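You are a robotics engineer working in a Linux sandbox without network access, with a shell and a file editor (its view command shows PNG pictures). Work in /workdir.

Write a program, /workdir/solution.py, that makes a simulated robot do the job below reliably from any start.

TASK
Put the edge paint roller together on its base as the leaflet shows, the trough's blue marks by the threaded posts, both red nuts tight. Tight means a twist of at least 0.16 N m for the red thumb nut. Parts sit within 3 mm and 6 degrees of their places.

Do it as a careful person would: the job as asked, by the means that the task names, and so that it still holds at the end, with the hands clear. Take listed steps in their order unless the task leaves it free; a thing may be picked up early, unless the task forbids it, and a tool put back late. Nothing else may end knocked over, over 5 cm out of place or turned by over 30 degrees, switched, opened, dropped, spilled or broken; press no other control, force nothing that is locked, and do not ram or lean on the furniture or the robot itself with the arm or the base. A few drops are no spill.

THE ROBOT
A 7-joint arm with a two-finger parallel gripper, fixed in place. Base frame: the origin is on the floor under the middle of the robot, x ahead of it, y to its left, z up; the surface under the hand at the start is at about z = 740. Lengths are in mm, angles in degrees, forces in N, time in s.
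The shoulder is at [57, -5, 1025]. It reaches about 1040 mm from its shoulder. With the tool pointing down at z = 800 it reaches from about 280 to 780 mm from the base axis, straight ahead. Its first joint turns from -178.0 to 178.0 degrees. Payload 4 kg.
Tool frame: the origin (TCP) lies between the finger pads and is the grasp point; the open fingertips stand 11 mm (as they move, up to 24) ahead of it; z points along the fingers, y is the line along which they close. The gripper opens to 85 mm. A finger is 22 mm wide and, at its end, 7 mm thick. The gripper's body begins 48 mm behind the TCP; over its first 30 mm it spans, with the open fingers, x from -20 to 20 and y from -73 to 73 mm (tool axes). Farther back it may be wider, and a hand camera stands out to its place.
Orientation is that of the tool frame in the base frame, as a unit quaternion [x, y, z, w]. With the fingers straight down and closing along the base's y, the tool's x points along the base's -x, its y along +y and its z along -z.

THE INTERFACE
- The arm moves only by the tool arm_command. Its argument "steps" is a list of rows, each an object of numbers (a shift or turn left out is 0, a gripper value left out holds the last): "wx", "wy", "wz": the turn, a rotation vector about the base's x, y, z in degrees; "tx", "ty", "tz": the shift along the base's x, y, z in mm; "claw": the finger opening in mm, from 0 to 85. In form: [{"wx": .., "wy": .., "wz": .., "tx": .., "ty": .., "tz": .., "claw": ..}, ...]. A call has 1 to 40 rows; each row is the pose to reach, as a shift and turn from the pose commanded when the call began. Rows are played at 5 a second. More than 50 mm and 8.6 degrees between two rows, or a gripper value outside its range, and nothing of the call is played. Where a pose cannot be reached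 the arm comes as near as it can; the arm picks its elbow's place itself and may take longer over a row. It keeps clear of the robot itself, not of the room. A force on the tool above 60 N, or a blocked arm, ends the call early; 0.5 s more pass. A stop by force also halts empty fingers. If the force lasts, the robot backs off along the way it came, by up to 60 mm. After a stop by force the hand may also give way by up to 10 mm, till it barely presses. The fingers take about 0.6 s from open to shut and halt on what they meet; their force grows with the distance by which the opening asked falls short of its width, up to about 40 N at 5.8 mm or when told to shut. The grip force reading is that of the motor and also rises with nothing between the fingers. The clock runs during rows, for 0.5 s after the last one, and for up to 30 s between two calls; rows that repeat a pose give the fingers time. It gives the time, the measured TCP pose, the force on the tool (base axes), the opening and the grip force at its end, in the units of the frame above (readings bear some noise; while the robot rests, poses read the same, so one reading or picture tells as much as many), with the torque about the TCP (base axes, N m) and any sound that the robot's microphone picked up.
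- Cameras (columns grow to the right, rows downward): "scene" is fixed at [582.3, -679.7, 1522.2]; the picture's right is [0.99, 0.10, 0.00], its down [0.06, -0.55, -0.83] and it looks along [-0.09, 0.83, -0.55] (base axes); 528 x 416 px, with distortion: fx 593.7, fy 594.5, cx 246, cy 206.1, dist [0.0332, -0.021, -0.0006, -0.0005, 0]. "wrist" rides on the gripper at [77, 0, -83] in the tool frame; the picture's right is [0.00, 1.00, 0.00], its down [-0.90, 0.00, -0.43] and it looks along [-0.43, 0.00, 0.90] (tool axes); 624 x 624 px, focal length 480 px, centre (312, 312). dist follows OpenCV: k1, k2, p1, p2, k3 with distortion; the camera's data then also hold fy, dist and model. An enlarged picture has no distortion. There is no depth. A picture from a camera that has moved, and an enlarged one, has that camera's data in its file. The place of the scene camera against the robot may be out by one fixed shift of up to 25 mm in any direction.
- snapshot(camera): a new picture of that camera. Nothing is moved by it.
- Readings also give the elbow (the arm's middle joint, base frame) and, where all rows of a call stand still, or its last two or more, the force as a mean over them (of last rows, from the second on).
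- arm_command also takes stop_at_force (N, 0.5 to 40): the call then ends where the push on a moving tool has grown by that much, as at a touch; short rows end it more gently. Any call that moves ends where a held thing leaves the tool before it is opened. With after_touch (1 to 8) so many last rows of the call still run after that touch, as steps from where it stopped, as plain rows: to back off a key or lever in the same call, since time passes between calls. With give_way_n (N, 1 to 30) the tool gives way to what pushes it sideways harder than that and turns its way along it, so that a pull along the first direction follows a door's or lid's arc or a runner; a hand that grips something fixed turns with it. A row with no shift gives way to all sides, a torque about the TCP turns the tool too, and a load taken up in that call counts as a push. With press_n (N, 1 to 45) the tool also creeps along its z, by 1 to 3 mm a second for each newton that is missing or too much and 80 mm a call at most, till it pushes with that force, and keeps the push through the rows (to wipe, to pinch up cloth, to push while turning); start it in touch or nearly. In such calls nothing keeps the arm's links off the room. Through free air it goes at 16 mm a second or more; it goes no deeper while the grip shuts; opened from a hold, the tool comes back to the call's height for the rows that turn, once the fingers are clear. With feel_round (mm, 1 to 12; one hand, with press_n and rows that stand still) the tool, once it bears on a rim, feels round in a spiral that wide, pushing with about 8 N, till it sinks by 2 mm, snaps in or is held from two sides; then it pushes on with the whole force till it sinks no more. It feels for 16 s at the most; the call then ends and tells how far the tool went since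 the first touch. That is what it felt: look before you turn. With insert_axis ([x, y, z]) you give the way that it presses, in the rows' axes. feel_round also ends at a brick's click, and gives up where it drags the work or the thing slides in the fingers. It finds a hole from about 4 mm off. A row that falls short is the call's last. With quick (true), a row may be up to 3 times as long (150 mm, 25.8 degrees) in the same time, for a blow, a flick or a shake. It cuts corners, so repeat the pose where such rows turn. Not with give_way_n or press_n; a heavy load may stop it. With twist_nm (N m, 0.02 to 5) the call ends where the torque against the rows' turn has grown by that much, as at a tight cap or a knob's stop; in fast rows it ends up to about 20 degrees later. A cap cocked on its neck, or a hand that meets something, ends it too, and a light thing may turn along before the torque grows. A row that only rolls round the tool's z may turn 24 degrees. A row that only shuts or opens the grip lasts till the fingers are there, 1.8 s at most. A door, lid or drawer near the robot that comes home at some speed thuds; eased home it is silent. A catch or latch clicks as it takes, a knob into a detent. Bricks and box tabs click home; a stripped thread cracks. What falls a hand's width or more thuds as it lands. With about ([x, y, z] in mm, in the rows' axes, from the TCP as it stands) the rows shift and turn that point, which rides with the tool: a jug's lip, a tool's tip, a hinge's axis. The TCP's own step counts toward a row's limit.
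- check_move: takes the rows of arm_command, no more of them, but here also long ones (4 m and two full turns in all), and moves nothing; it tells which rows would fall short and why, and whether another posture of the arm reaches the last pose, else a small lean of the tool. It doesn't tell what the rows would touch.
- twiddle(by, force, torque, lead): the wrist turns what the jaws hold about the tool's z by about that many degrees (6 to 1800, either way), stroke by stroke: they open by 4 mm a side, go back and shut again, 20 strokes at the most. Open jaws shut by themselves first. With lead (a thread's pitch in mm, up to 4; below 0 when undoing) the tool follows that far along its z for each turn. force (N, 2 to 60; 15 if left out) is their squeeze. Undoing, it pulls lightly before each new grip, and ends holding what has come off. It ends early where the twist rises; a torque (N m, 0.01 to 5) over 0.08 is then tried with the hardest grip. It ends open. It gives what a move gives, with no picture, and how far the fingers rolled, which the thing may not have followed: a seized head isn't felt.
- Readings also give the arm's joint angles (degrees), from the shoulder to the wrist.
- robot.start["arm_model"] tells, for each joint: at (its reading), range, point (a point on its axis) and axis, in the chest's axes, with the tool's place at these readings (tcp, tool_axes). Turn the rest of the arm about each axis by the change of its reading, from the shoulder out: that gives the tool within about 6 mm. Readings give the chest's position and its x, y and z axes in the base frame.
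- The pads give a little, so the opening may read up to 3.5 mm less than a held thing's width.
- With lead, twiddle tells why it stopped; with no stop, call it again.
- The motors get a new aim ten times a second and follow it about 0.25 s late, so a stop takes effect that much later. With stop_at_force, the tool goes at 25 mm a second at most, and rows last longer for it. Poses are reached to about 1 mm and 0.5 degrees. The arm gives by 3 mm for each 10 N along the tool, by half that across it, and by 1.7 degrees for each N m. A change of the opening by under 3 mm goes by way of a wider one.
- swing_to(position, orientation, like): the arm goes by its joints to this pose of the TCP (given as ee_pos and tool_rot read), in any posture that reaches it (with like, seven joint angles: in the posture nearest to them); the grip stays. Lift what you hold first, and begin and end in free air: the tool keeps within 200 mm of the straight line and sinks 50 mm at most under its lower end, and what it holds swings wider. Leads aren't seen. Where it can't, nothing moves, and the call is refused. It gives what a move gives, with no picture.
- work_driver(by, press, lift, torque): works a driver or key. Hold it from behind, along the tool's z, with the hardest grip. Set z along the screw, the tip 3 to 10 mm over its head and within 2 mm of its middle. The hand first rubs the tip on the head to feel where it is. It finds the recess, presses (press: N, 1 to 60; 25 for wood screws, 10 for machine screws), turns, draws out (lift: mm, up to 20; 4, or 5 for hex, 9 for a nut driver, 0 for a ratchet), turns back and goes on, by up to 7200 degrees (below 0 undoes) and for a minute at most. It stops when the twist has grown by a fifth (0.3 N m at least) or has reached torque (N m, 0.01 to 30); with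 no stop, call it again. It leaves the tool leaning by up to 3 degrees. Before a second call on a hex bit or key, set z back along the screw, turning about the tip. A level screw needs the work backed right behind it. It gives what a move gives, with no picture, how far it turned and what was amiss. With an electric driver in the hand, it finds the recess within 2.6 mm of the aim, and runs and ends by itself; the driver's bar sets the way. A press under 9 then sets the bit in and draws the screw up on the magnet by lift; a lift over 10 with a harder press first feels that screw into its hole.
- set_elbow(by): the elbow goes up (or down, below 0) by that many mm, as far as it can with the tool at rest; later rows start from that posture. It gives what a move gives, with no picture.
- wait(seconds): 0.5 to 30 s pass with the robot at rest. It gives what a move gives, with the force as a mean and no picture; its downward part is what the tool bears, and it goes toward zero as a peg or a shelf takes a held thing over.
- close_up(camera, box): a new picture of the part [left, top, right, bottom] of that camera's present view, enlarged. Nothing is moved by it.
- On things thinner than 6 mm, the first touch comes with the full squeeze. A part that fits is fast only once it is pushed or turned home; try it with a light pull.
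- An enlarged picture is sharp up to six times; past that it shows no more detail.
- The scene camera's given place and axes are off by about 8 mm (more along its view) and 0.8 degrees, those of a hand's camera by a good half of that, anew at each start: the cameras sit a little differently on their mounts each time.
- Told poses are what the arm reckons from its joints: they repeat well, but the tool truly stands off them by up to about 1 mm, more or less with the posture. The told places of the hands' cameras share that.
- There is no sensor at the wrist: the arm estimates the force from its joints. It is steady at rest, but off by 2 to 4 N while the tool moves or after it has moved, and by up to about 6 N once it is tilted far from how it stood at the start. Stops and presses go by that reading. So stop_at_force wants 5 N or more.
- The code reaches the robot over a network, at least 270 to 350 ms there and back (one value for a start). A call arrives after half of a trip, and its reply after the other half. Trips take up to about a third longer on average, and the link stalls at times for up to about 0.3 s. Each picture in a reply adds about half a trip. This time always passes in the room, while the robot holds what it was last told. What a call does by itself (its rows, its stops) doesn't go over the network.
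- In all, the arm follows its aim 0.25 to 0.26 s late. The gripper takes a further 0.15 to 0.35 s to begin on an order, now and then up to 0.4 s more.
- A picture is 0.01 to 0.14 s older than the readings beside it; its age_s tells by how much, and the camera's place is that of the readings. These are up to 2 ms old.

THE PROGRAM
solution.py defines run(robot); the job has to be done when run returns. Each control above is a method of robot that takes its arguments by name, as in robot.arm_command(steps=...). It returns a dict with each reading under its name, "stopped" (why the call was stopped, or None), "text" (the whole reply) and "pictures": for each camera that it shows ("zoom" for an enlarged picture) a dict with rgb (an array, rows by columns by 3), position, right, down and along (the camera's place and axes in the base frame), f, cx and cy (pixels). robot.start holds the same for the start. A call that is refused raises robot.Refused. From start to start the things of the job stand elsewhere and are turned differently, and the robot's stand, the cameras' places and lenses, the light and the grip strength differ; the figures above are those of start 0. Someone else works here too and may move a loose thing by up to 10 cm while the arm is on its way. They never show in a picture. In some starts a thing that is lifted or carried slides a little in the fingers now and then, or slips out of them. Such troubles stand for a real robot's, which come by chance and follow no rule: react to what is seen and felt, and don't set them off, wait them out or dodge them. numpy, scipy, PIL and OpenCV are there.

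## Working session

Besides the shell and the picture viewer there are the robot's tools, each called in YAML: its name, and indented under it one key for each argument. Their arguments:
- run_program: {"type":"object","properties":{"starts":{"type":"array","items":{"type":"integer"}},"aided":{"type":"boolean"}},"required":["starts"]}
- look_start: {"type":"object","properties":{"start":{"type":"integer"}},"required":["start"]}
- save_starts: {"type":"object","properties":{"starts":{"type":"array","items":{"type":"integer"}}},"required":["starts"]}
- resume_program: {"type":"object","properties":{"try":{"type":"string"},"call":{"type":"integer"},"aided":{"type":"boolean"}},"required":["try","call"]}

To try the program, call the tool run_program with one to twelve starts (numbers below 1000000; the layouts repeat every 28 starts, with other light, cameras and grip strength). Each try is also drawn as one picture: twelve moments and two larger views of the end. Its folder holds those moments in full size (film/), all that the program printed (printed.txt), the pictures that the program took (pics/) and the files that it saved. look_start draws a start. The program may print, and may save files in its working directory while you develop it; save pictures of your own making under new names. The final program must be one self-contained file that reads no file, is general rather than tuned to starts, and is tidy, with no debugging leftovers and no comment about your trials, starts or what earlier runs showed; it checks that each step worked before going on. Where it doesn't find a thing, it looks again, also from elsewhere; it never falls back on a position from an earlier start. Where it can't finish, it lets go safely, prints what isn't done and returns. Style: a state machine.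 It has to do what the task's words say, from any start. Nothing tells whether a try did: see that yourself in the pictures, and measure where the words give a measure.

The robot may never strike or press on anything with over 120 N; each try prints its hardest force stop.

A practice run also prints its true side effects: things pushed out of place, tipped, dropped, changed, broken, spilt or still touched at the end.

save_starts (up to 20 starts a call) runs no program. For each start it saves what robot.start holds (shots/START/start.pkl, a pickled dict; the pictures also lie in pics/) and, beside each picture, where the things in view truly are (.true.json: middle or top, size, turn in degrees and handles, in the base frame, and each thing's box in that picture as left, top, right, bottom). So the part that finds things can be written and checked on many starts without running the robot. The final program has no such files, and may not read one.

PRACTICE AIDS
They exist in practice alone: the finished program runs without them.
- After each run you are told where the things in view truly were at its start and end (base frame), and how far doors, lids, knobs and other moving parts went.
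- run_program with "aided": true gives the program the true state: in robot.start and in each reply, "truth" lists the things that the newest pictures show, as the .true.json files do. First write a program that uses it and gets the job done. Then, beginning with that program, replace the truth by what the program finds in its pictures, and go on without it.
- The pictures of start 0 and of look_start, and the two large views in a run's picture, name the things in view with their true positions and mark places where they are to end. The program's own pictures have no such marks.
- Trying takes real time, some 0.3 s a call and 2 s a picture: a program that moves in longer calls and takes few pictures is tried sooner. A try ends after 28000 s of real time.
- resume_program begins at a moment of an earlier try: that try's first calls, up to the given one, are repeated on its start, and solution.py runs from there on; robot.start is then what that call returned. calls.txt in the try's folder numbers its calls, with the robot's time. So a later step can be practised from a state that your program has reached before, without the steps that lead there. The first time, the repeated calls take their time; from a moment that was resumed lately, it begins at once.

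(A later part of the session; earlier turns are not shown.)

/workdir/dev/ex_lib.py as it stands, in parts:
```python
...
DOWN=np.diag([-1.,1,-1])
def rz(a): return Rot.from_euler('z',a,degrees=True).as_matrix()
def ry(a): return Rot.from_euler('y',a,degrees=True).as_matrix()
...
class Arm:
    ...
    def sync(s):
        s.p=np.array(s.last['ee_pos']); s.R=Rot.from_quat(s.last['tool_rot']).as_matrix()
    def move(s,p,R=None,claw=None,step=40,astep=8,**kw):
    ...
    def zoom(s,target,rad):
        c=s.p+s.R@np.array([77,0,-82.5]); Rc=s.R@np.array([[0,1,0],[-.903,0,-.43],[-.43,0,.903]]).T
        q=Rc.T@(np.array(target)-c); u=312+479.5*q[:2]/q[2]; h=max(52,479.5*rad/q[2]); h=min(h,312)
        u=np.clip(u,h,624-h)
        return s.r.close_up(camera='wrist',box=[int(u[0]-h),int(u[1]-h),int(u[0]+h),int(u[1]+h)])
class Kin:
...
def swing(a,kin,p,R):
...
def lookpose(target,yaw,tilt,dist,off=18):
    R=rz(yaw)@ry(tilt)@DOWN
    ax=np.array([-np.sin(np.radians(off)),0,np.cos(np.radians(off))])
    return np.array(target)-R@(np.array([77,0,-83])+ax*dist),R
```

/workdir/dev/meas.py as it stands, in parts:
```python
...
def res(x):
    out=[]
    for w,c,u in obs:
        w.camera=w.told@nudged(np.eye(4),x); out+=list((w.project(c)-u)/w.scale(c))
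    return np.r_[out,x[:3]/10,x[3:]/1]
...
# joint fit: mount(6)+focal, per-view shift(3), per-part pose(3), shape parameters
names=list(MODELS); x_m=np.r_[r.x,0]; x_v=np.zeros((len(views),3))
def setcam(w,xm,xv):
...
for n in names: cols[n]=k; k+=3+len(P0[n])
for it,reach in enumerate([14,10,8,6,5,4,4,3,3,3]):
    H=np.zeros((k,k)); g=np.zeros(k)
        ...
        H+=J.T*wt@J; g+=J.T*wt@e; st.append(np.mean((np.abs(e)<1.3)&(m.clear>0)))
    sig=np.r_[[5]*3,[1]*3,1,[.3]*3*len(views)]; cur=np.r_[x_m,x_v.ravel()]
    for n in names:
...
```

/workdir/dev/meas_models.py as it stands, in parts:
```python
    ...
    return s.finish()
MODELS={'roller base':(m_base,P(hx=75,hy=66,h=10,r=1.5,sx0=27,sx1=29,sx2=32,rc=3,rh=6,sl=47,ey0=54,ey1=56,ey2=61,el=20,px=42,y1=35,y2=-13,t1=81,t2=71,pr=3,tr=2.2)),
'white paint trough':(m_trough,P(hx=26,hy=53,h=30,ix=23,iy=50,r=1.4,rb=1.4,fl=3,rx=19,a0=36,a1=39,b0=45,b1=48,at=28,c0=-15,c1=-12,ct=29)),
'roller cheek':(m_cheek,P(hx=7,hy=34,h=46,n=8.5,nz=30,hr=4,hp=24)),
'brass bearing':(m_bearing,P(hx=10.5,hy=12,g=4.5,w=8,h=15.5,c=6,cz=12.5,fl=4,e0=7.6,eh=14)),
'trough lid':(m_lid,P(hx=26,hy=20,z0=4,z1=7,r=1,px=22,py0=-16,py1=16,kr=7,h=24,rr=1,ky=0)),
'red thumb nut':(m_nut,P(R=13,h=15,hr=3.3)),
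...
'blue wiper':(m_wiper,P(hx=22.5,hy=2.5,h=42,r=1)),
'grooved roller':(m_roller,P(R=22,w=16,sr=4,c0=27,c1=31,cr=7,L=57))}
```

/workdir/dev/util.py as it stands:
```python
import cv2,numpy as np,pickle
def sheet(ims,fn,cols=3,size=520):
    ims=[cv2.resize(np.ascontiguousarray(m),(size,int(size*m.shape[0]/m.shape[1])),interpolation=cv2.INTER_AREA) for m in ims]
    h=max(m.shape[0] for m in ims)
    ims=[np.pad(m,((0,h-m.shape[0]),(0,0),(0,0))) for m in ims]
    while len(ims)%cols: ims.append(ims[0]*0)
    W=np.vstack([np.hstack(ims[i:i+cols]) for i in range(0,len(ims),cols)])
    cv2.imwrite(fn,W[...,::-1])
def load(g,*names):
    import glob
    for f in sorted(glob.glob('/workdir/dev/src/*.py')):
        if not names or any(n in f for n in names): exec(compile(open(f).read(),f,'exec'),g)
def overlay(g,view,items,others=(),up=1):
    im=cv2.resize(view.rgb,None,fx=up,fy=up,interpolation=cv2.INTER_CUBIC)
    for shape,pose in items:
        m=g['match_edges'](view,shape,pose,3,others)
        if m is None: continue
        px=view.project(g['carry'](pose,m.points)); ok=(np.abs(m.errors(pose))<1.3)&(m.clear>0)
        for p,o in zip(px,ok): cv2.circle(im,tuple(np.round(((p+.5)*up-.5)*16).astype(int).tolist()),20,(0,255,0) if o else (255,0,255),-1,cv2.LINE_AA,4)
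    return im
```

View /workdir/tmp/a.png

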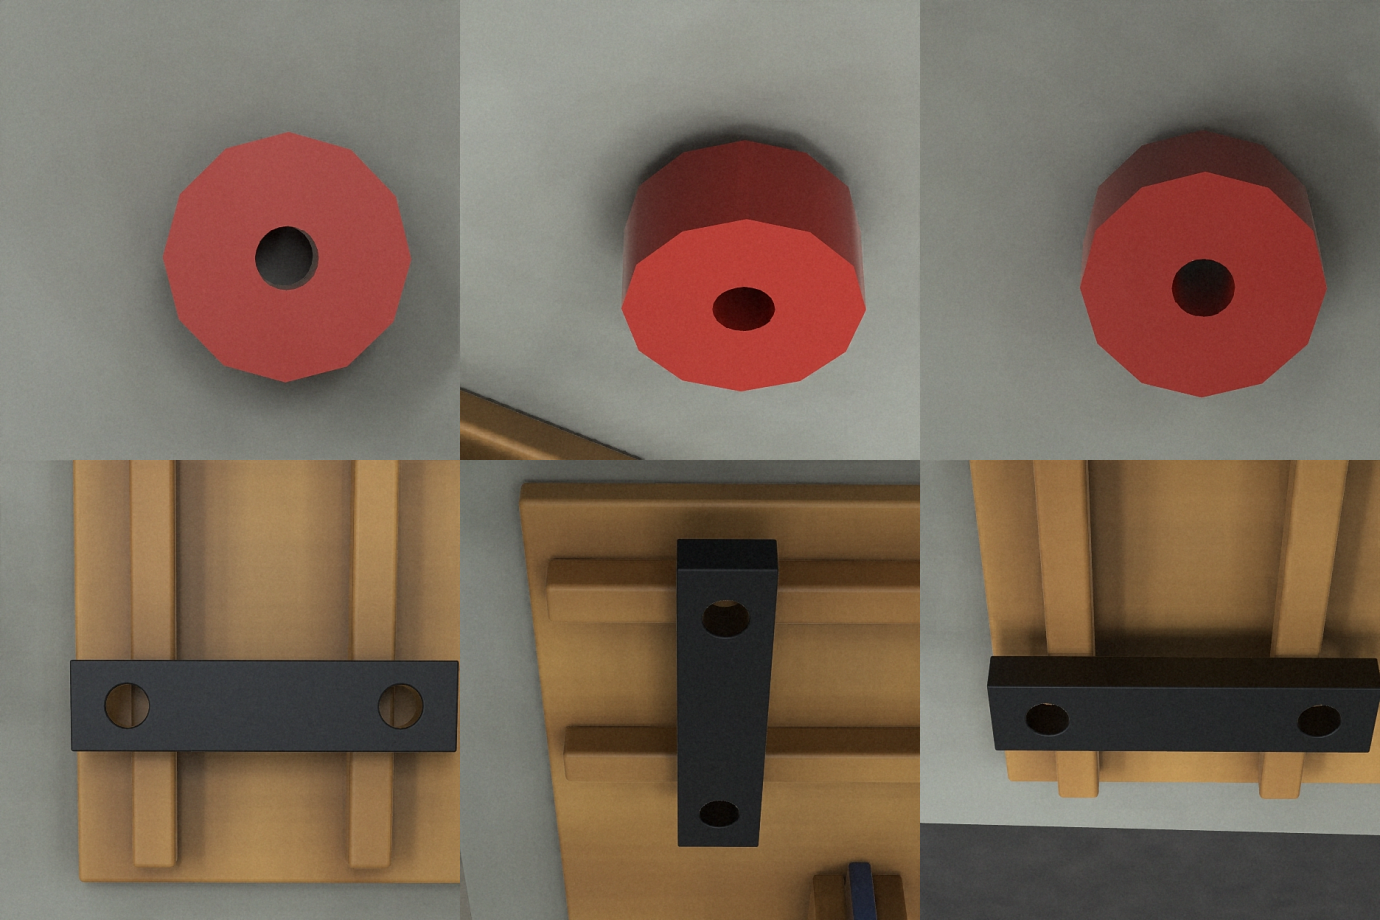

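```bash
cd /workdir; sed -i 's|out+=list((w.project(c)-u)/w.scale(c))|out+=list((w.project(c)-u)/w.focal*215)|' dev/meas.py; time python3 dev/meas.py
```

```text
[-7.23 -0.45 -5.32  0.4   0.48  0.02] 0.5966614099523357
0 [ -5.28  -0.2  -10.89   0.42  -0.04   0.1    1.47] [0.25 0.28 0.48] 0.2214540522269126
1 [ -3.85  -0.4  -14.34   0.36  -0.4    0.22   2.55] [0.27 0.33 0.51] 0.4448671928375078
2 [-4.56 -1.5  -8.53  0.12 -0.17 -0.14  0.27] [0.17 0.29 0.21] 0.5886904332288609
3 [-4.91 -1.98 -8.44 -0.03 -0.06 -0.29 -0.08] [0.16 0.28 0.19] 0.7400058460627412
4 [-5.06 -2.33 -8.72 -0.13 -0.02 -0.34 -0.05] [0.16 0.26 0.17] 0.8011464927767952
5 [-5.06 -2.62 -8.95 -0.2  -0.02 -0.36 -0.02] [0.16 0.24 0.16] 0.819266719482929
6 [-4.99 -2.77 -8.75 -0.23 -0.03 -0.35 -0.  ] [0.16 0.22 0.16] 0.8213892395775606
7 [-4.96 -2.85 -8.65 -0.26 -0.04 -0.34 -0.14] [0.16 0.2  0.14] 0.8320422270120518
8 [-4.93 -2.9  -8.48 -0.27 -0.05 -0.34 -0.17] [0.16 0.19 0.14] 0.8265566441119278
9 [-4.93 -2.93 -8.39 -0.28 -0.05 -0.34 -0.19] [0.16 0.18 0.14] 0.8322005044604931
roller base [507.45 336.81 740.  ] 120.02 hx=74.59 hy=65.41 h=13.23 r=0.55 sx0=27.15 sx1=28.92 sx2=32.49 rc=0.23 rh=2.79 sl=47.14 ey0=53.97 ey1=56.28 ey2=60.78 el=20.18 px=41.93 y1=36.68 y2=-11.21 t1=80.81 t2=71.69 pr=2.99 tr=1.90
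white paint trough [319.76 268.31 740.  ] -109.89 hx=25.98 hy=52.93 h=29.37 ix=22.92 iy=49.84 r=1.09 rb=1.49 fl=3.46 rx=19.08 a0=36.66 a1=37.54 b0=44.75 b1=46.63 at=28.31 c0=-15.02 c1=-11.98 ct=29.16
roller cheek [289.4  444.38 740.  ] -130.98 hx=6.89 hy=33.76 h=45.55 n=8.46 nz=29.65 hr=4.00 hp=24.00
brass bearing [455.59 186.54 740.  ] -99.77 hx=10.47 hy=11.94 g=4.46 w=7.91 h=15.20 c=5.96 cz=12.10 fl=4.54 e0=7.56 eh=14.82
trough lid [399.73 205.44 740.  ] 40.3 hx=25.85 hy=19.90 z0=4.57 z1=8.06 r=0.12 px=22.12 py0=-16.33 py1=16.37 kr=6.90 h=23.76 rr=1.77 ky=0.01
red thumb nut [519.63   9.85 740.  ] -11.95 R=13.00 h=14.64 hr=3.30
black bearing keeper [577.21  61.96 754.  ] -43.17 hx=7.92 hy=33.83 h=7.60 hr=4.00 hp=24.00
blue wiper [608.4  142.21 746.  ] 46.82 hx=22.39 hy=2.48 h=41.80 r=1.05
grooved roller [666.3  204.02 746.  ] -43.18 R=21.90 w=14.94 sr=3.97 c0=26.36 c1=30.40 cr=6.93 L=56.38
[[-0.11  0.05  0.27  0.19 -0.4  -0.01 -0.08 -0.14  0.04  0.04 -0.16  0.3  -0.16 -0.04 -0.12  0.11  0.    0.21]
 [ 0.1   0.31 -0.3   0.26  0.28 -0.64 -0.28  0.08  0.22  0.1  -0.13  0.02 -0.23  0.08  0.01  0.01  0.03  0.09]
 [-0.17  0.28 -0.15  0.31 -0.14  0.1  -0.08  0.08  0.07 -0.04 -0.14  0.13  0.1   0.12 -0.   -0.04 -0.17 -0.02]]
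real	0m20.958s
user	0m23.892s
sys	0m0.719s
```

```bash
cd /workdir; sed -i 's/hx=75,hy=66,h=10,r=1.5,sx0=27,sx1=29,sx2=32,rc=3,rh=6,sl=47,ey0=54,ey1=56,ey2=61,el=20,px=42,y1=35,y2=-13,t1=81,t2=71,pr=3,tr=2.2/hx=75,hy=66,h=12,r=1.5,sx0=27,sx1=29,sx2=32,rc=2,rh=5,sl=47,ey0=54,ey1=56,ey2=61,el=20,px=42,y1=36.5,y2=-11.5,t1=81,t2=72,pr=3,tr=2.0/; s/z0=4,z1=7,r=1,/z0=5,z1=8,r=0.8,/; s/w=16,sr=4,c0=27,c1=31/w=15,sr=4,c0=26.5,c1=30.5/; s/fl=4,e0=7.6,eh=14/fl=5,e0=7.6,eh=15/; s/a0=36,a1=39,b0=45,b1=48/a0=35.5,a1=38,b0=44,b1=46.5/' dev/meas_models.py; sed -i 's/x_m=np.r_\[r.x,0\]/x_m=np.r_[-4.93,-2.93,-8.39,-0.28,-0.05,-0.34,0]/; s/\[14,10,8,6,5,4,4,3,3,3\]/[10,8,8,8,6,6,5,5,4,4,4,4,3,3,3,3,3,3]/; s/\[1\]\*3,1,\[.3\]/[1]*3,.01,[.3]/' dev/meas.py; python3 dev/meas.py | tail -16
```

```text
14 [-5.14 -2.78 -9.57 -0.25  0.   -0.36  0.  ] [0.14 0.15 0.13] 0.8738775490482755
15 [-5.14 -2.79 -9.57 -0.26  0.   -0.36  0.  ] [0.14 0.14 0.13] 0.8741358427357391
16 [-5.14 -2.81 -9.58 -0.26  0.   -0.36  0.  ] [0.14 0.14 0.13] 0.8744440970251708
17 [-5.14 -2.81 -9.58 -0.26  0.   -0.36  0.  ] [0.14 0.14 0.13] 0.8751698519931228
roller base [507.7  336.86 740.  ] 120.04 hx=75.24 hy=66.20 h=13.07 r=2.75 sx0=26.57 sx1=28.66 sx2=32.17 rc=0.06 rh=5.80 sl=47.20 ey0=53.52 ey1=55.74 ey2=60.27 el=20.12 px=42.13 y1=37.07 y2=-11.08 t1=80.15 t2=71.05 pr=3.00 tr=1.90
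white paint trough [319.76 268.31 740.  ] -109.85 hx=26.07 hy=53.12 h=29.36 ix=23.00 iy=50.03 r=1.04 rb=1.36 fl=3.48 rx=19.05 a0=34.52 a1=37.60 b0=43.52 b1=46.65 at=29.40 c0=-15.07 c1=-12.00 ct=29.43
roller cheek [289.39 444.37 740.  ] -130.94 hx=6.92 hy=33.87 h=45.70 n=8.49 nz=29.74 hr=4.00 hp=24.00
brass bearing [455.59 186.5  740.  ] -99.73 hx=10.49 hy=11.97 g=4.47 w=7.94 h=15.25 c=5.98 cz=12.08 fl=4.61 e0=7.59 eh=15.19
trough lid [399.72 205.46 740.  ] 40.35 hx=25.98 hy=20.00 z0=6.06 z1=8.18 r=0.25 px=22.09 py0=-16.54 py1=16.54 kr=6.91 h=23.56 rr=1.35 ky=-0.00
red thumb nut [519.62   9.85 740.  ] -11.92 R=13.04 h=14.67 hr=3.30
black bearing keeper [577.21  61.96 754.  ] -43.13 hx=7.95 hy=33.95 h=7.63 hr=4.00 hp=24.00
blue wiper [608.39 142.2  746.  ] 46.86 hx=22.46 hy=2.49 h=41.91 r=1.04
grooved roller [666.3  204.02 746.  ] -43.13 R=21.97 w=14.99 sr=3.98 c0=26.45 c1=30.50 cr=6.95 L=56.76
[[ 0.   -0.39 -0.02  0.12  0.21  0.08 -0.04 -0.15  0.06  0.06 -0.22  0.29 -0.14 -0.01 -0.08  0.1  -0.05  0.19]
 [-0.   -0.01  0.32  0.24 -0.42 -0.13 -0.29  0.11  0.21  0.08 -0.13  0.02 -0.25  0.12 -0.03 -0.04  0.06  0.14]
 [-0.14 -0.03 -0.28 -0.19 -0.27 -0.01 -0.1   0.05  0.07 -0.03 -0.19  0.13  0.1   0.16  0.04 -0.01 -0.13  0.01]]
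```

View /workdir/tmp/a.png

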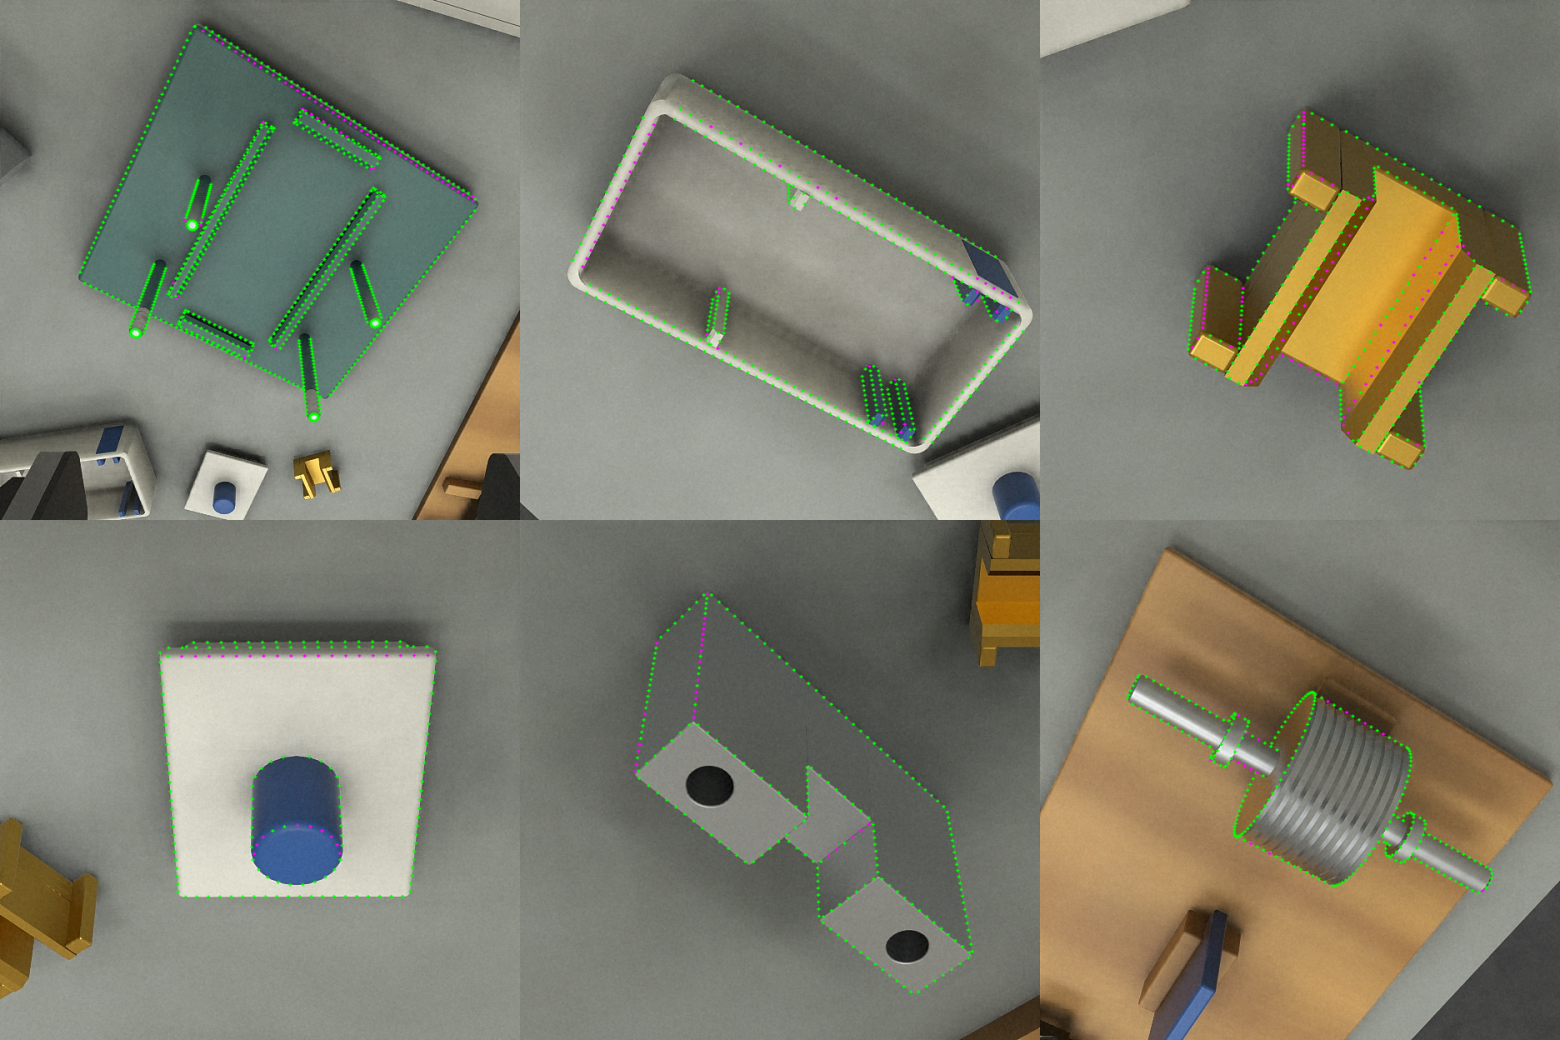

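```bash
cd /workdir; cat dev/ex_lib.py > solution.py; cat >> solution.py <<'EOF'
def run(robot):
    a=Arm(robot); T=robot.start['truth']; out=[]; kin=Kin(robot.start)
    def rec(name,r,key='zoom'): out.append(dict(name=name,truth=t,p=a.p,R=a.R,pic=r['pictures'][key],q=a.last['joint angles'],w=a.last['gripper_width']))
    swing(a,kin,np.array([400,200,1000.]),rz(-60)@DOWN)
    t=[x for x in T if x['name']=='roller base'][0]
    B=rz(t['yaw']); c=np.array(t['centre']); c[2]=740
    for yaw,tilt in [(20,-38),(-60,-35),(-15,-10),(-120,0),(120,-30)]:
        p,R=lookpose(c+[0,0,40],yaw,tilt,240)
        if not swing(a,kin,p+[0,0,70],R): continue
        a.move(p,R)
        for loc,rad in (((35,45,15),32),((-35,45,15),32),((42,37,70),20),((0,-30,20),60),((0,0,40),95)):
            rec('roller base',a.zoom(c+B@loc,rad))
        a.move(p+[0,0,70],R)
    swing(a,kin,np.array([560,260,980.]),rz(45)@ry(-25)@DOWN)
    rec('leaflet',a.zoom([760,320,790],70)); rec('leaflet',a.zoom([660,420,790],70))
    sc=robot.start['pictures']['scene']
    def sz(pt,h):
        d=np.array(pt)-sc['position']; u=np.array([d@sc['right'],d@sc['down']])/(d@sc['along'])*sc['f']+[sc['cx'],sc['cy']]
        return robot.close_up(camera='scene',box=[int(max(0,u[0]-h*1.27)),int(max(0,u[1]-h)),int(min(528,u[0]+h*1.27)),int(min(416,u[1]+h))])
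    p=np.array([420,330,900.]); swing(a,kin,p,rz(-100)@DOWN)
    for w in (85,70,55,40,25,12,0):
        a.last=robot.arm_command(steps=[{'claw':w}]); a.sync(); print(w,a.last['gripper_width'],a.last['finger_force'],a.last['clock'])
        rec('fingers',robot.snapshot(camera='wrist'),'wrist')
        if w in(85,25): rec('hand',sz(p+[0,0,90],100))
    a.move(p,rz(-10)@DOWN,claw=25); rec('hand',sz(p+[0,0,90],100))
    a.move(p,rz(-190)@ry(0)@DOWN if 0 else rz(-100)@DOWN); a.move(p,rz(-190)@ry(-35)@DOWN); rec('hand',sz(p-a.R[:,2]*70,100))
    a.move(p,rz(-100)@DOWN)
    rng=np.random.default_rng(0)
    for i in range(14):
        d=rng.normal(size=3)*(0.3 if i<8 else 3); w=rng.normal(size=3)*.2; p0=a.p.copy(); R0=a.R
        a.last=robot.arm_command(steps=[dict(zip(('tx','ty','tz','wx','wy','wz'),map(float,np.r_[d,w])))]*(1+i%2)); a.sync()
        print(d,a.p-p0-d,w,Rot.from_matrix(a.R@R0.T).as_rotvec(degrees=True)-w,a.last['contact_force'],a.last['clock'])
    for i in range(2):
        a.last=robot.wait(seconds=.5); a.sync(); print(a.p,a.last['contact_force'])
    print(a.last['text'])
    pickle.dump(out,open('views.pkl','wb'))
EOF
```

```text
(no output)
```

run_program:
  starts: [2]
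  aided: true

```text
start 2: the program ran to its end; ended at 120 s after 83 calls; force stops 0; side effects: none; picture: runs/007_start2/film.png
truly, at the start (base frame, mm): roller base middle [508.0, 337.0, 780.0], turned 120.0 degrees; white paint trough middle [320.0, 269.0, 755.0], turned -110.0 degrees; roller cheek middle [415.0, 459.0, 763.0], turned 13.0 degrees; brass bearing middle [253.0, 408.0, 748.0], turned 4.0 degrees; black bearing keeper middle [531.0, 106.0, 758.0], turned -43.0 degrees; roller cheek middle [290.0, 445.0, 763.0], turned -131.0 degrees; brass bearing middle [456.0, 187.0, 748.0], turned -100.0 degrees; black bearing keeper middle [577.0, 62.0, 758.0], turned -43.0 degrees; grooved roller middle [667.0, 204.0, 768.0], turned -43.0 degrees; blue wiper middle [609.0, 143.0, 767.0], turned 47.0 degrees; trough lid middle [400.0, 206.0, 752.0], turned 40.0 degrees; red thumb nut middle [469.0, 45.0, 747.0], turned -80.0 degrees; red thumb nut middle [520.0, 10.0, 747.0], turned -12.0 degrees; roller parts board middle [609.0, 143.0, 750.0], turned -43.0 degrees
truly, at the end (base frame, mm): roller base middle [508.0, 337.0, 780.0], turned 120.0 degrees; white paint trough middle [320.0, 269.0, 755.0], turned -110.0 degrees; roller cheek middle [415.0, 459.0, 763.0], turned 13.0 degrees; brass bearing middle [253.0, 408.0, 748.0], turned 4.0 degrees; black bearing keeper middle [531.0, 106.0, 758.0], turned -43.0 degrees; roller cheek middle [290.0, 445.0, 763.0], turned -131.0 degrees; brass bearing middle [456.0, 187.0, 748.0], turned -100.0 degrees; black bearing keeper middle [577.0, 62.0, 758.0], turned -43.0 degrees; grooved roller middle [667.0, 204.0, 768.0], turned -43.0 degrees; blue wiper middle [609.0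, 143.0, 767.0], turned 47.0 degrees; trough lid middle [400.0, 206.0, 752.0], turned 40.0 degrees; red thumb nut middle [469.0, 45.0, 747.0], turned -80.0 degrees; red thumb nut middle [520.0, 10.0, 747.0], turned -12.0 degrees; leaflet middle [689.0, 451.0, 873.0], turned -44.0 degrees; roller parts board middle [609.0, 143.0, 750.0], turned -43.0 degrees; brass corner stud middle [219.0, 545.0, 753.0], turned -45.0 degrees
2] [-0.08  0.06  0.05] 40.7
swing [543.09 276.23 977.21] e 0.0 [ 14.07  41.45   0.    66.17 -29.02  82.45 -67.61] [14.7, 41.5, 1.2, 66.1, -29.7, 82.7, -66.9] [ 0.01 -0.13 -0.51] 51.5
swing [560. 260. 980.] e 0.0 [  22.13   23.09    0.     95.72  -15.14   38.93 -147.22] [24.4, 23.0, 3.1, 96.1, -17.3, 38.9, -145.2] [-0.3 -0.3 -0.5] 61.8
swing [420. 330. 900.] e 0.0 [42.32 32.26  0.   90.72 -0.   57.03 37.66] [40.8, 32.2, -2.0, 90.8, 1.0, 56.8, 36.8] [ 0.6 -0.4  0.2] 73.0
85 85.2 0.1 74.0
70 70.0 0.1 76.1
55 55.2 0.0 78.0
40 40.0 0.1 79.9
25 25.2 0.0 81.8
12 12.0 0.1 84.2
0 0.0 17.2 86.0
[ 0.04 -0.04  0.19] [-0.04  0.04 -0.19] [ 0.02 -0.11  0.07] [-0.1   0.19 -0.15] [0.2, 0.0, -0.8] 102.2
[ 0.39  0.28 -0.21] [ 0.31  0.72 -0.09] [-0.25 -0.12  0.01] [ 0.14 -0.27 -0.01] [-1.2, -0.7, -1.6] 103.4
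[-0.7  -0.07 -0.37] [ 0.6  -1.23 -0.73] [-0.15 -0.11 -0.06] [0.15 0.11 0.06] [2.0, -1.0, -0.3] 104.4
[ 0.12  0.31 -0.04] [-1.42  1.19  0.34] [ 0.27 -0.13  0.07] [-0.2   0.05 -0.07] [-1.2, 1.1, -0.3] 105.9
[ 0.27  0.03 -0.22] [ 0.73 -0.63  0.02] [-0.18 -0.09  0.04] [-0.09 -0.29 -0.04] [-1.1, 0.8, -1.8] 106.9
[-0.3  -0.06 -0.05] [0.3  0.26 0.25] [0.11 0.04 0.07] [-0.11 -0.04 -0.07] [-0.6, 0.6, -0.9] 108.1
[-0.2  -0.04  0.24] [-0.   -0.06 -0.24] [ 0.3  -0.25  0.3 ] [0.17 0.05 0.18] [-0.7, -1.0, -0.6] 109.1
[0.4  0.23 0.08] [-0.2  -0.13 -0.08] [-0.06  0.29  0.39] [0.26 0.18 0.09] [0.6, -0.1, 0.9] 110.3
[5.4  3.95 1.07] [ 0.1  -0.55  0.43] [-0.24 -0.    0.13] [-0.24  0.04 -0.13] [-0.9, 1.3, -1.5] 111.3
[-3.87  1.19  1.29] [-0.03  0.11 -0.39] [ 0.14 -0.24 -0.13] [ 0.22 -0.36  0.22] [-2.1, -0.7, 1.1] 112.5
[-1.31 -3.51  5.22] [-0.19  0.41  0.48] [-0.1   0.07 -0.05] [ 0.1  -0.07  0.05] [-0.7, -1.6, -2.6] 113.5
[4.75 3.96 1.9 ] [-0.45  0.04 -0.6 ] [-0.44  0.01  0.14] [-0.03  0.19 -0.23] [-2.1, -0.7, -1.1] 114.8
[ 3.01 -1.85  5.47] [ 0.79 -0.65  0.03] [-0.26 -0.13  0.19] [-0.21  0.33 -0.1 ] [-1.6, -0.4, -1.4] 115.8
[0.15 6.01 0.57] [ 0.25  0.29 -0.07] [-0.13 -0.08 -0.22] [-0.07 -0.4   0.13] [-0.6, 1.2, 0.4] 117.1
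[428.5 339.9 915. ] [-0.9, 0.0, -0.4]
[428.5 339.9 915. ] [-0.7, 0.3, -0.1]
clock: 119.9
ee_pos: [428.5, 339.9, 915.0]
tool_rot: [0.76, 0.649, -0.001, 0.01]
contact_force: [-0.7, 0.3, -0.1]
mean force: [-0.76, 0.26, 0.04]
ft_torque: [0.12, -0.18, -0.07]
gripper_width: 24.8
finger_force: 0.1
joint angles: [42.9, 32.8, -0.7, 86.5, 1.8, 60.9, 36.8]
elbow: [230.9, 151.0, 1378.0]
chest position: [0.1, 0.1, 1024.8]
chest axes: [[1.0, 0.0, 0.0], [0.0, 1.0, 0.0], [0.0, 0.0, 1.0]]
```

```bash
cd /workdir; python3 - <<'EOF'
import sys; sys.path.insert(0,'dev')
from util import *
v=pickle.load(open('runs/007_start2/views.pkl','rb'))
g=lambda n,idx:[[x['pic']['rgb'] for x in v if x['name']==n][i] for i in idx]
br=lambda L:[(255*(m/255)**.55).astype(np.uint8) for m in L]
sheet(g('roller base',[0,2,5,8])+g('leaflet',[0,1]),'tmp/a.png',size=500)
sheet(br(g('fingers',[0,4])+g('hand',[0,1,2,3])),'tmp/b.png',size=560)
EOF
```

```text
(no output)
```

View /workdir/tmp/a.png

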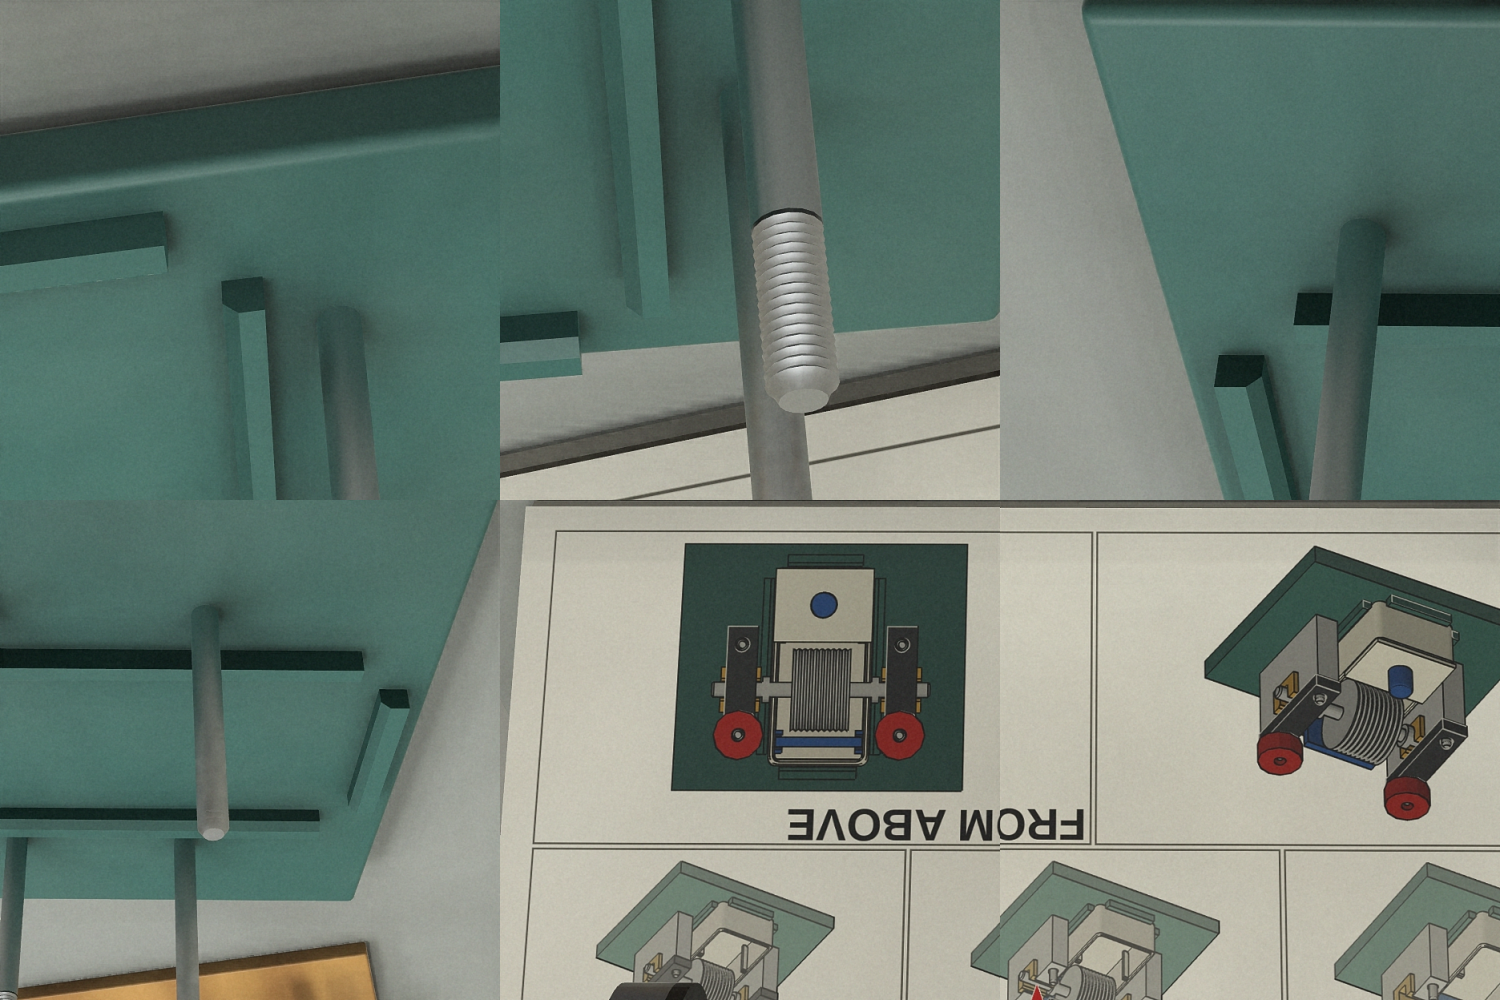

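View /workdir/tmp/b.png

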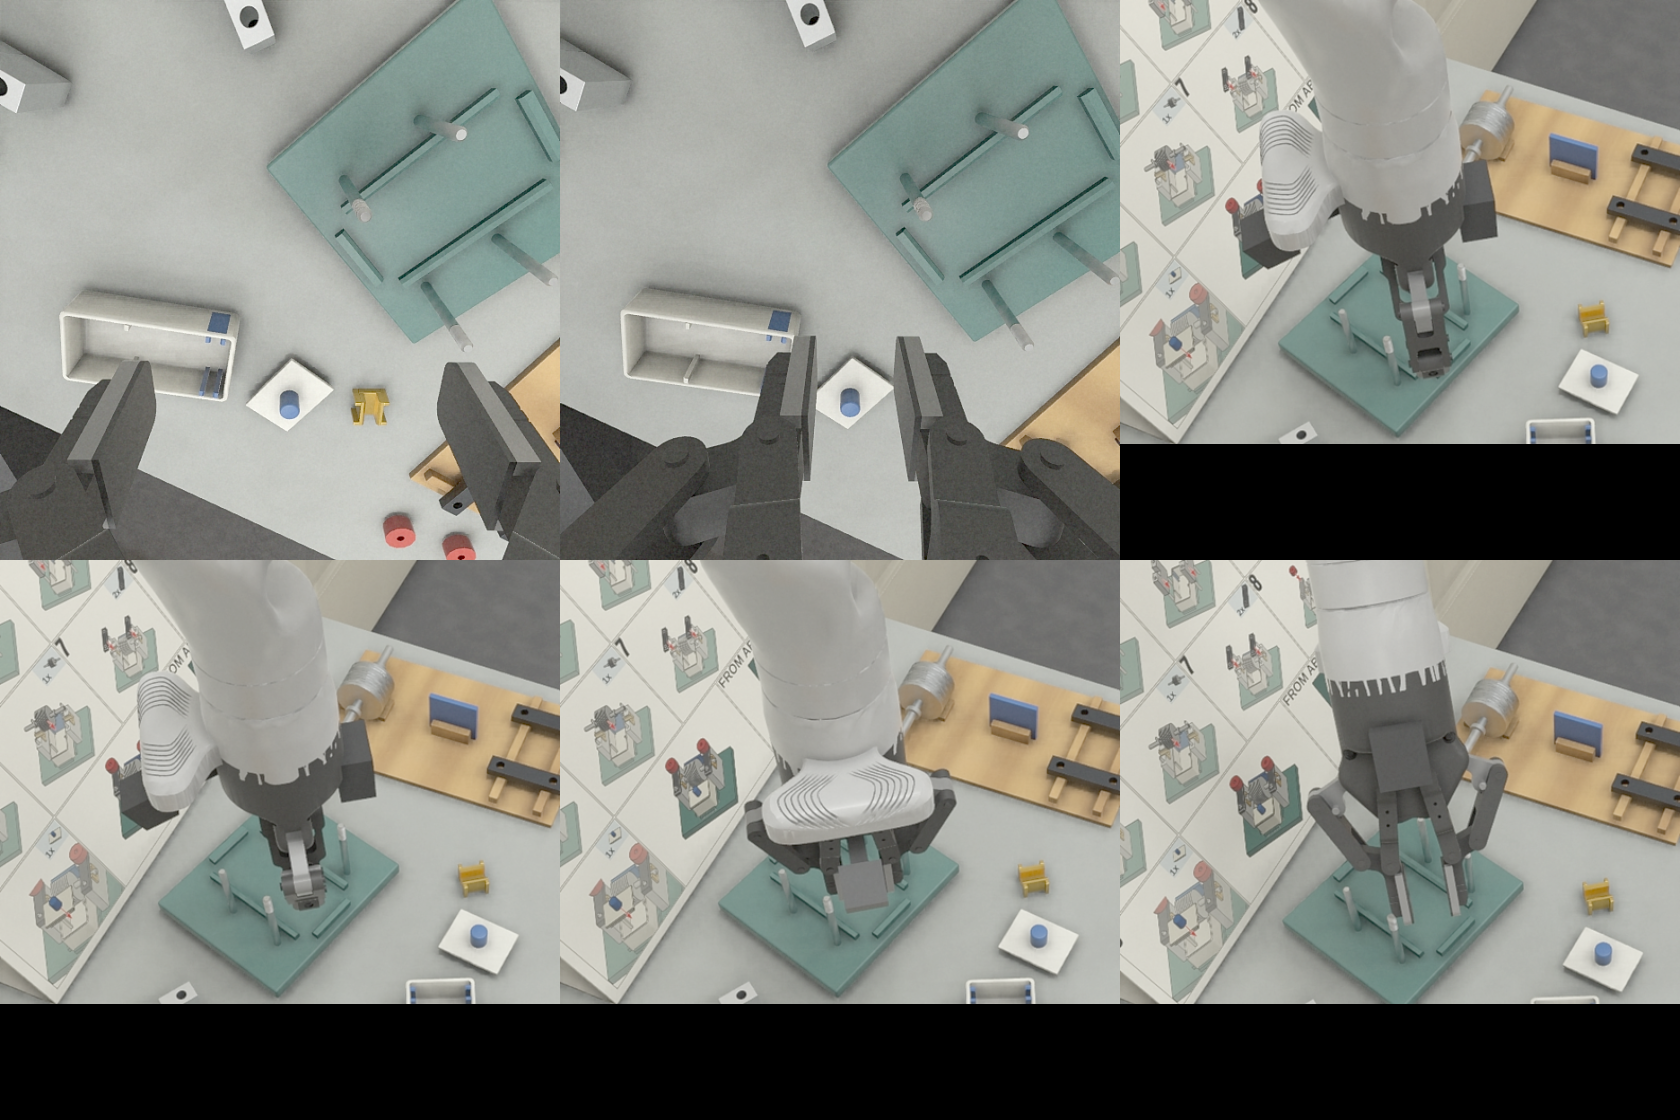

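```bash
cd /workdir; cat dev/ex_lib.py > solution.py; cat >> solution.py <<'EOF'
def run(robot):
    a=Arm(robot); kin=Kin(robot.start)
    cmd=np.array([500,200,1000.])
    swing(a,kin,cmd,rz(-60)@DOWN)
    def test(name,d,n,rows=1,hold=0,**kw):
        nonlocal cmd
        E=[]; t0=a.last['clock']
        for i in range(n):
            st=[dict(zip(('tx','ty','tz'),map(float,np.array(d)*(k+1)/rows))) for k in range(rows)]
            a.last=robot.arm_command(steps=st+st[-1:]*hold,**kw); a.sync(); cmd=cmd+d; E.append(a.p-cmd)
        print(name,d,rows,hold,kw,'%.1f s'%((a.last['clock']-t0)/n)); print(np.round(np.array(E).T,1))
    test('zero',[0,0,0],5)
    test('a',[0,0,-.1],8); test('a',[.2,0,0],8); test('a',[0,0,-.4],8); test('a',[0,0,-1],8); test('a',[0,0,-3],8); test('a',[0,0,-3],8,6,4)
    test('a',[0,0,-3],8,3,stop_at_force=8); test('a',[0.2,0,0],8,1,stop_at_force=8)
    test('a',[0,0,3],8,3,give_way_n=8)
    test('a',[0,0,0],3,2,press_n=5); print(a.last['text'])
    test('a',[0,0,0],2,1); test('a',[0,0,10],4,1)
EOF
```

```text
(no output)
```

run_program:
  starts: [4]

```text
start 4: the program ran to its end; ended at 119 s after 87 calls; force stops 0; side effects: none; picture: runs/008_start4/film.png
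truly, at the start (base frame, mm): roller base middle [597.0, 287.0, 780.0], turned -47.0 degrees; white paint trough middle [419.0, 247.0, 755.0], turned -100.0 degrees; roller cheek middle [489.0, 372.0, 763.0], turned -36.0 degrees; brass bearing middle [389.0, 366.0, 748.0], turned 170.0 degrees; black bearing keeper middle [665.0, 118.0, 758.0], turned -44.0 degrees; roller cheek middle [716.0, 357.0, 763.0], turned -116.0 degrees; brass bearing middle [632.0, 432.0, 748.0], turned 12.0 degrees; black bearing keeper middle [712.0, 74.0, 758.0], turned -44.0 degrees; grooved roller middle [803.0, 215.0, 768.0], turned -44.0 degrees; blue wiper middle [744.0, 154.0, 767.0], turned 46.0 degrees; trough lid middle [538.0, 111.0, 752.0], turned 112.0 degrees; red thumb nut middle [630.0, 21.0, 747.0], turned -29.0 degrees; red thumb nut middle [606.0, 77.0, 747.0], turned -25.0 degrees; roller parts board middle [744.0, 154.0, 750.0], turned -44.0 degrees; brass handle collar middle [328.0, 504.0, 753.0], turned -45.0 degrees
truly, at the end (base frame, mm): roller base middle [597.0, 287.0, 780.0], turned -47.0 degrees; white paint trough middle [419.0, 247.0, 755.0], turned -100.0 degrees; roller cheek middle [489.0, 372.0, 763.0], turned -36.0 degrees; brass bearing middle [389.0, 366.0, 748.0], turned 170.0 degrees; black bearing keeper middle [665.0, 118.0, 758.0], turned -44.0 degrees; roller cheek middle [716.0, 357.0, 763.0], turned -116.0 degrees; brass bearing middle [632.0, 432.0, 748.0], turned 12.0 degrees; black bearing keeper middle [712.0, 74.0, 758.0], turned -44.0 degrees; grooved roller middle [803.0, 215.0, 768.0], turned -44.0 degrees; blue wiper middle [744.0, 154.0, 767.0], turned 46.0 degrees; trough lid middle [538.0, 111.0, 752.0], turned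 112.0 degrees; red thumb nut middle [630.0, 21.0, 747.0], turned -29.0 degrees; red thumb nut middle [606.0, 77.0, 747.0], turned -25.0 degrees; roller parts board middle [744.0, 154.0, 750.0], turned -44.0 degrees; brass handle collar middle [328.0, 504.0, 753.0], turned -45.0 degrees; brass corner stud middle [360.0, 545.0, 753.0], turned -45.0 degrees
swing [ 500.  200. 1000.] e 0.0 [24.29 25.85  0.   81.55  0.   72.61 95.69] [24.0, 25.8, -0.4, 81.7, 0.2, 72.5, 95.7] [-0.2 -0.2  0. ] 3.2
zero [0, 0, 0] 1 0 {} 1.1 s
[[-0.1 -0.1 -0.1 -0.1 -0.1]
 [-0.3 -0.3 -0.3 -0.3 -0.3]
 [-0.1 -0.1 -0.1 -0.1 -0.1]]
a [0, 0, -0.1] 1 0 {} 1.1 s
[[-0.1 -0.1 -0.1 -0.1 -0.1 -0.1 -0.1 -0.3]
 [-0.3 -0.3 -0.3 -0.3 -0.3 -0.3 -0.3 -0.3]
 [ 0.   0.1  0.2  0.3  0.4  0.5  0.6 -0.4]]
a [0.2, 0, 0] 1 0 {} 1.1 s
[[-0.4 -0.6  0.2  0.  -0.2 -0.4  0.2  0. ]
 [-0.3 -0.3 -0.2 -0.2 -0.2 -0.2 -0.2 -0.2]
 [-0.3 -0.3 -0.1  0.1  0.   0.   0.2  0.2]]
a [0, 0, -0.4] 1 0 {} 1.1 s
[[ 0.   0.   0.1  0.1  0.1  0.1 -0.1 -0.1]
 [-0.2 -0.2 -0.2 -0.3 -0.3 -0.4 -0.1 -0.1]
 [ 0.6 -0.3  0.2 -0.4  0.   0.4 -0.2  0.3]]
a [0, 0, -1] 1 0 {} 1.1 s
[[ 0.4  0.1  0.1  0.   0.   0.   0.  -0.1]
 [-0.1 -0.3 -0.3 -0.1 -0.2  0.   0.   0. ]
 [-0.2  0.  -0.3 -0.2 -0.1 -0.3 -0.3  0.5]]
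a [0, 0, -3] 1 0 {} 1.1 s
[[ 0.3  0.3 -0.2 -0.2 -0.1 -0.1 -0.4 -0.1]
 [ 0.3  0.1  0.   0.   0.1  0.  -0.2  0. ]
 [-0.5  0.5  0.1 -0.1 -0.1 -0.1 -0.2  0. ]]
a [0, 0, -3] 6 4 {} 2.9 s
[[-0.1 -0.4 -0.2 -0.3 -0.3 -0.3  0.1  0. ]
 [ 0.1  0.   0.1 -0.1  0.1  0.2  0.1  0.4]
 [ 0.1  0.2 -0.1 -0.4 -0.5  0.6  0.2  0. ]]
a [0, 0, -3] 3 0 {'stop_at_force': 8} 1.5 s
[[ 0.3  0.  -0.2  0.2  0.  -0.2  0.2  0.4]
 [ 0.4  0.1  0.   0.4  0.   0.   0.   0.3]
 [ 0.4  0.   0.1 -0.6 -0.3 -0.5 -0.1  0.5]]
a [0.2, 0, 0] 1 0 {'stop_at_force': 8} 1.1 s
[[ 0.3  0.1 -0.1 -0.3 -0.1 -0.5 -0.6  0.3]
 [ 0.3  0.3  0.3  0.3 -0.1  0.1  0.   0. ]
 [ 0.7  0.6  0.6  0.6  0.3  0.4  0.4  0.3]]
a [0, 0, 3] 3 0 {'give_way_n': 8} 1.5 s
[[ 0.  -0.2  0.2 -0.1 -0.3 -0.5  0.4  0.2]
 [ 0.  -0.2  0.  -0.2 -0.4 -0.4  0.1  0. ]
 [-0.3 -0.4  0.4 -0.2  0.6 -0.2 -0.3  0.1]]
a [0, 0, 0] 2 0 {'press_n': 5} 1.3 s
[[  0.6   0.6   0.2]
 [  0.1   0.3   0.4]
 [ -6.5 -10.2 -14.9]]
clock: 112.2
ee_pos: [503.4, 200.4, 925.1]
tool_rot: [0.499, 0.866, 0.0, 0.0]
contact_force: [0.1, -1.2, 0.3]
mean force: [-0.2, -0.48, -0.08]
ft_torque: [0.29, 0.22, 0.14]
gripper_width: 85.3
finger_force: 0.0
joint angles: [23.1, 30.4, -1.6, 88.9, 0.9, 60.8, 95.2]
elbow: [257.9, 78.0, 1387.9]
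joints allow a turn about the tool's z of: [320.0, -130.0]
chest position: [-0.0, -0.2, 1024.8]
chest axes: [[1.0, 0.0, 0.0], [0.0, 1.0, 0.0], [0.0, 0.0, 1.0]]
a [0, 0, 0] 1 0 {} 1.1 s
[[  0.3   0.3]
 [  0.4   0.4]
 [-14.5 -14.6]]
a [0, 0, 10] 1 0 {} 1.1 s
[[  0.   -0.2  -0.3  -0.2]
 [  0.2  -0.3   0.   -0.1]
 [-14.3 -14.3 -14.5 -14.5]]
```

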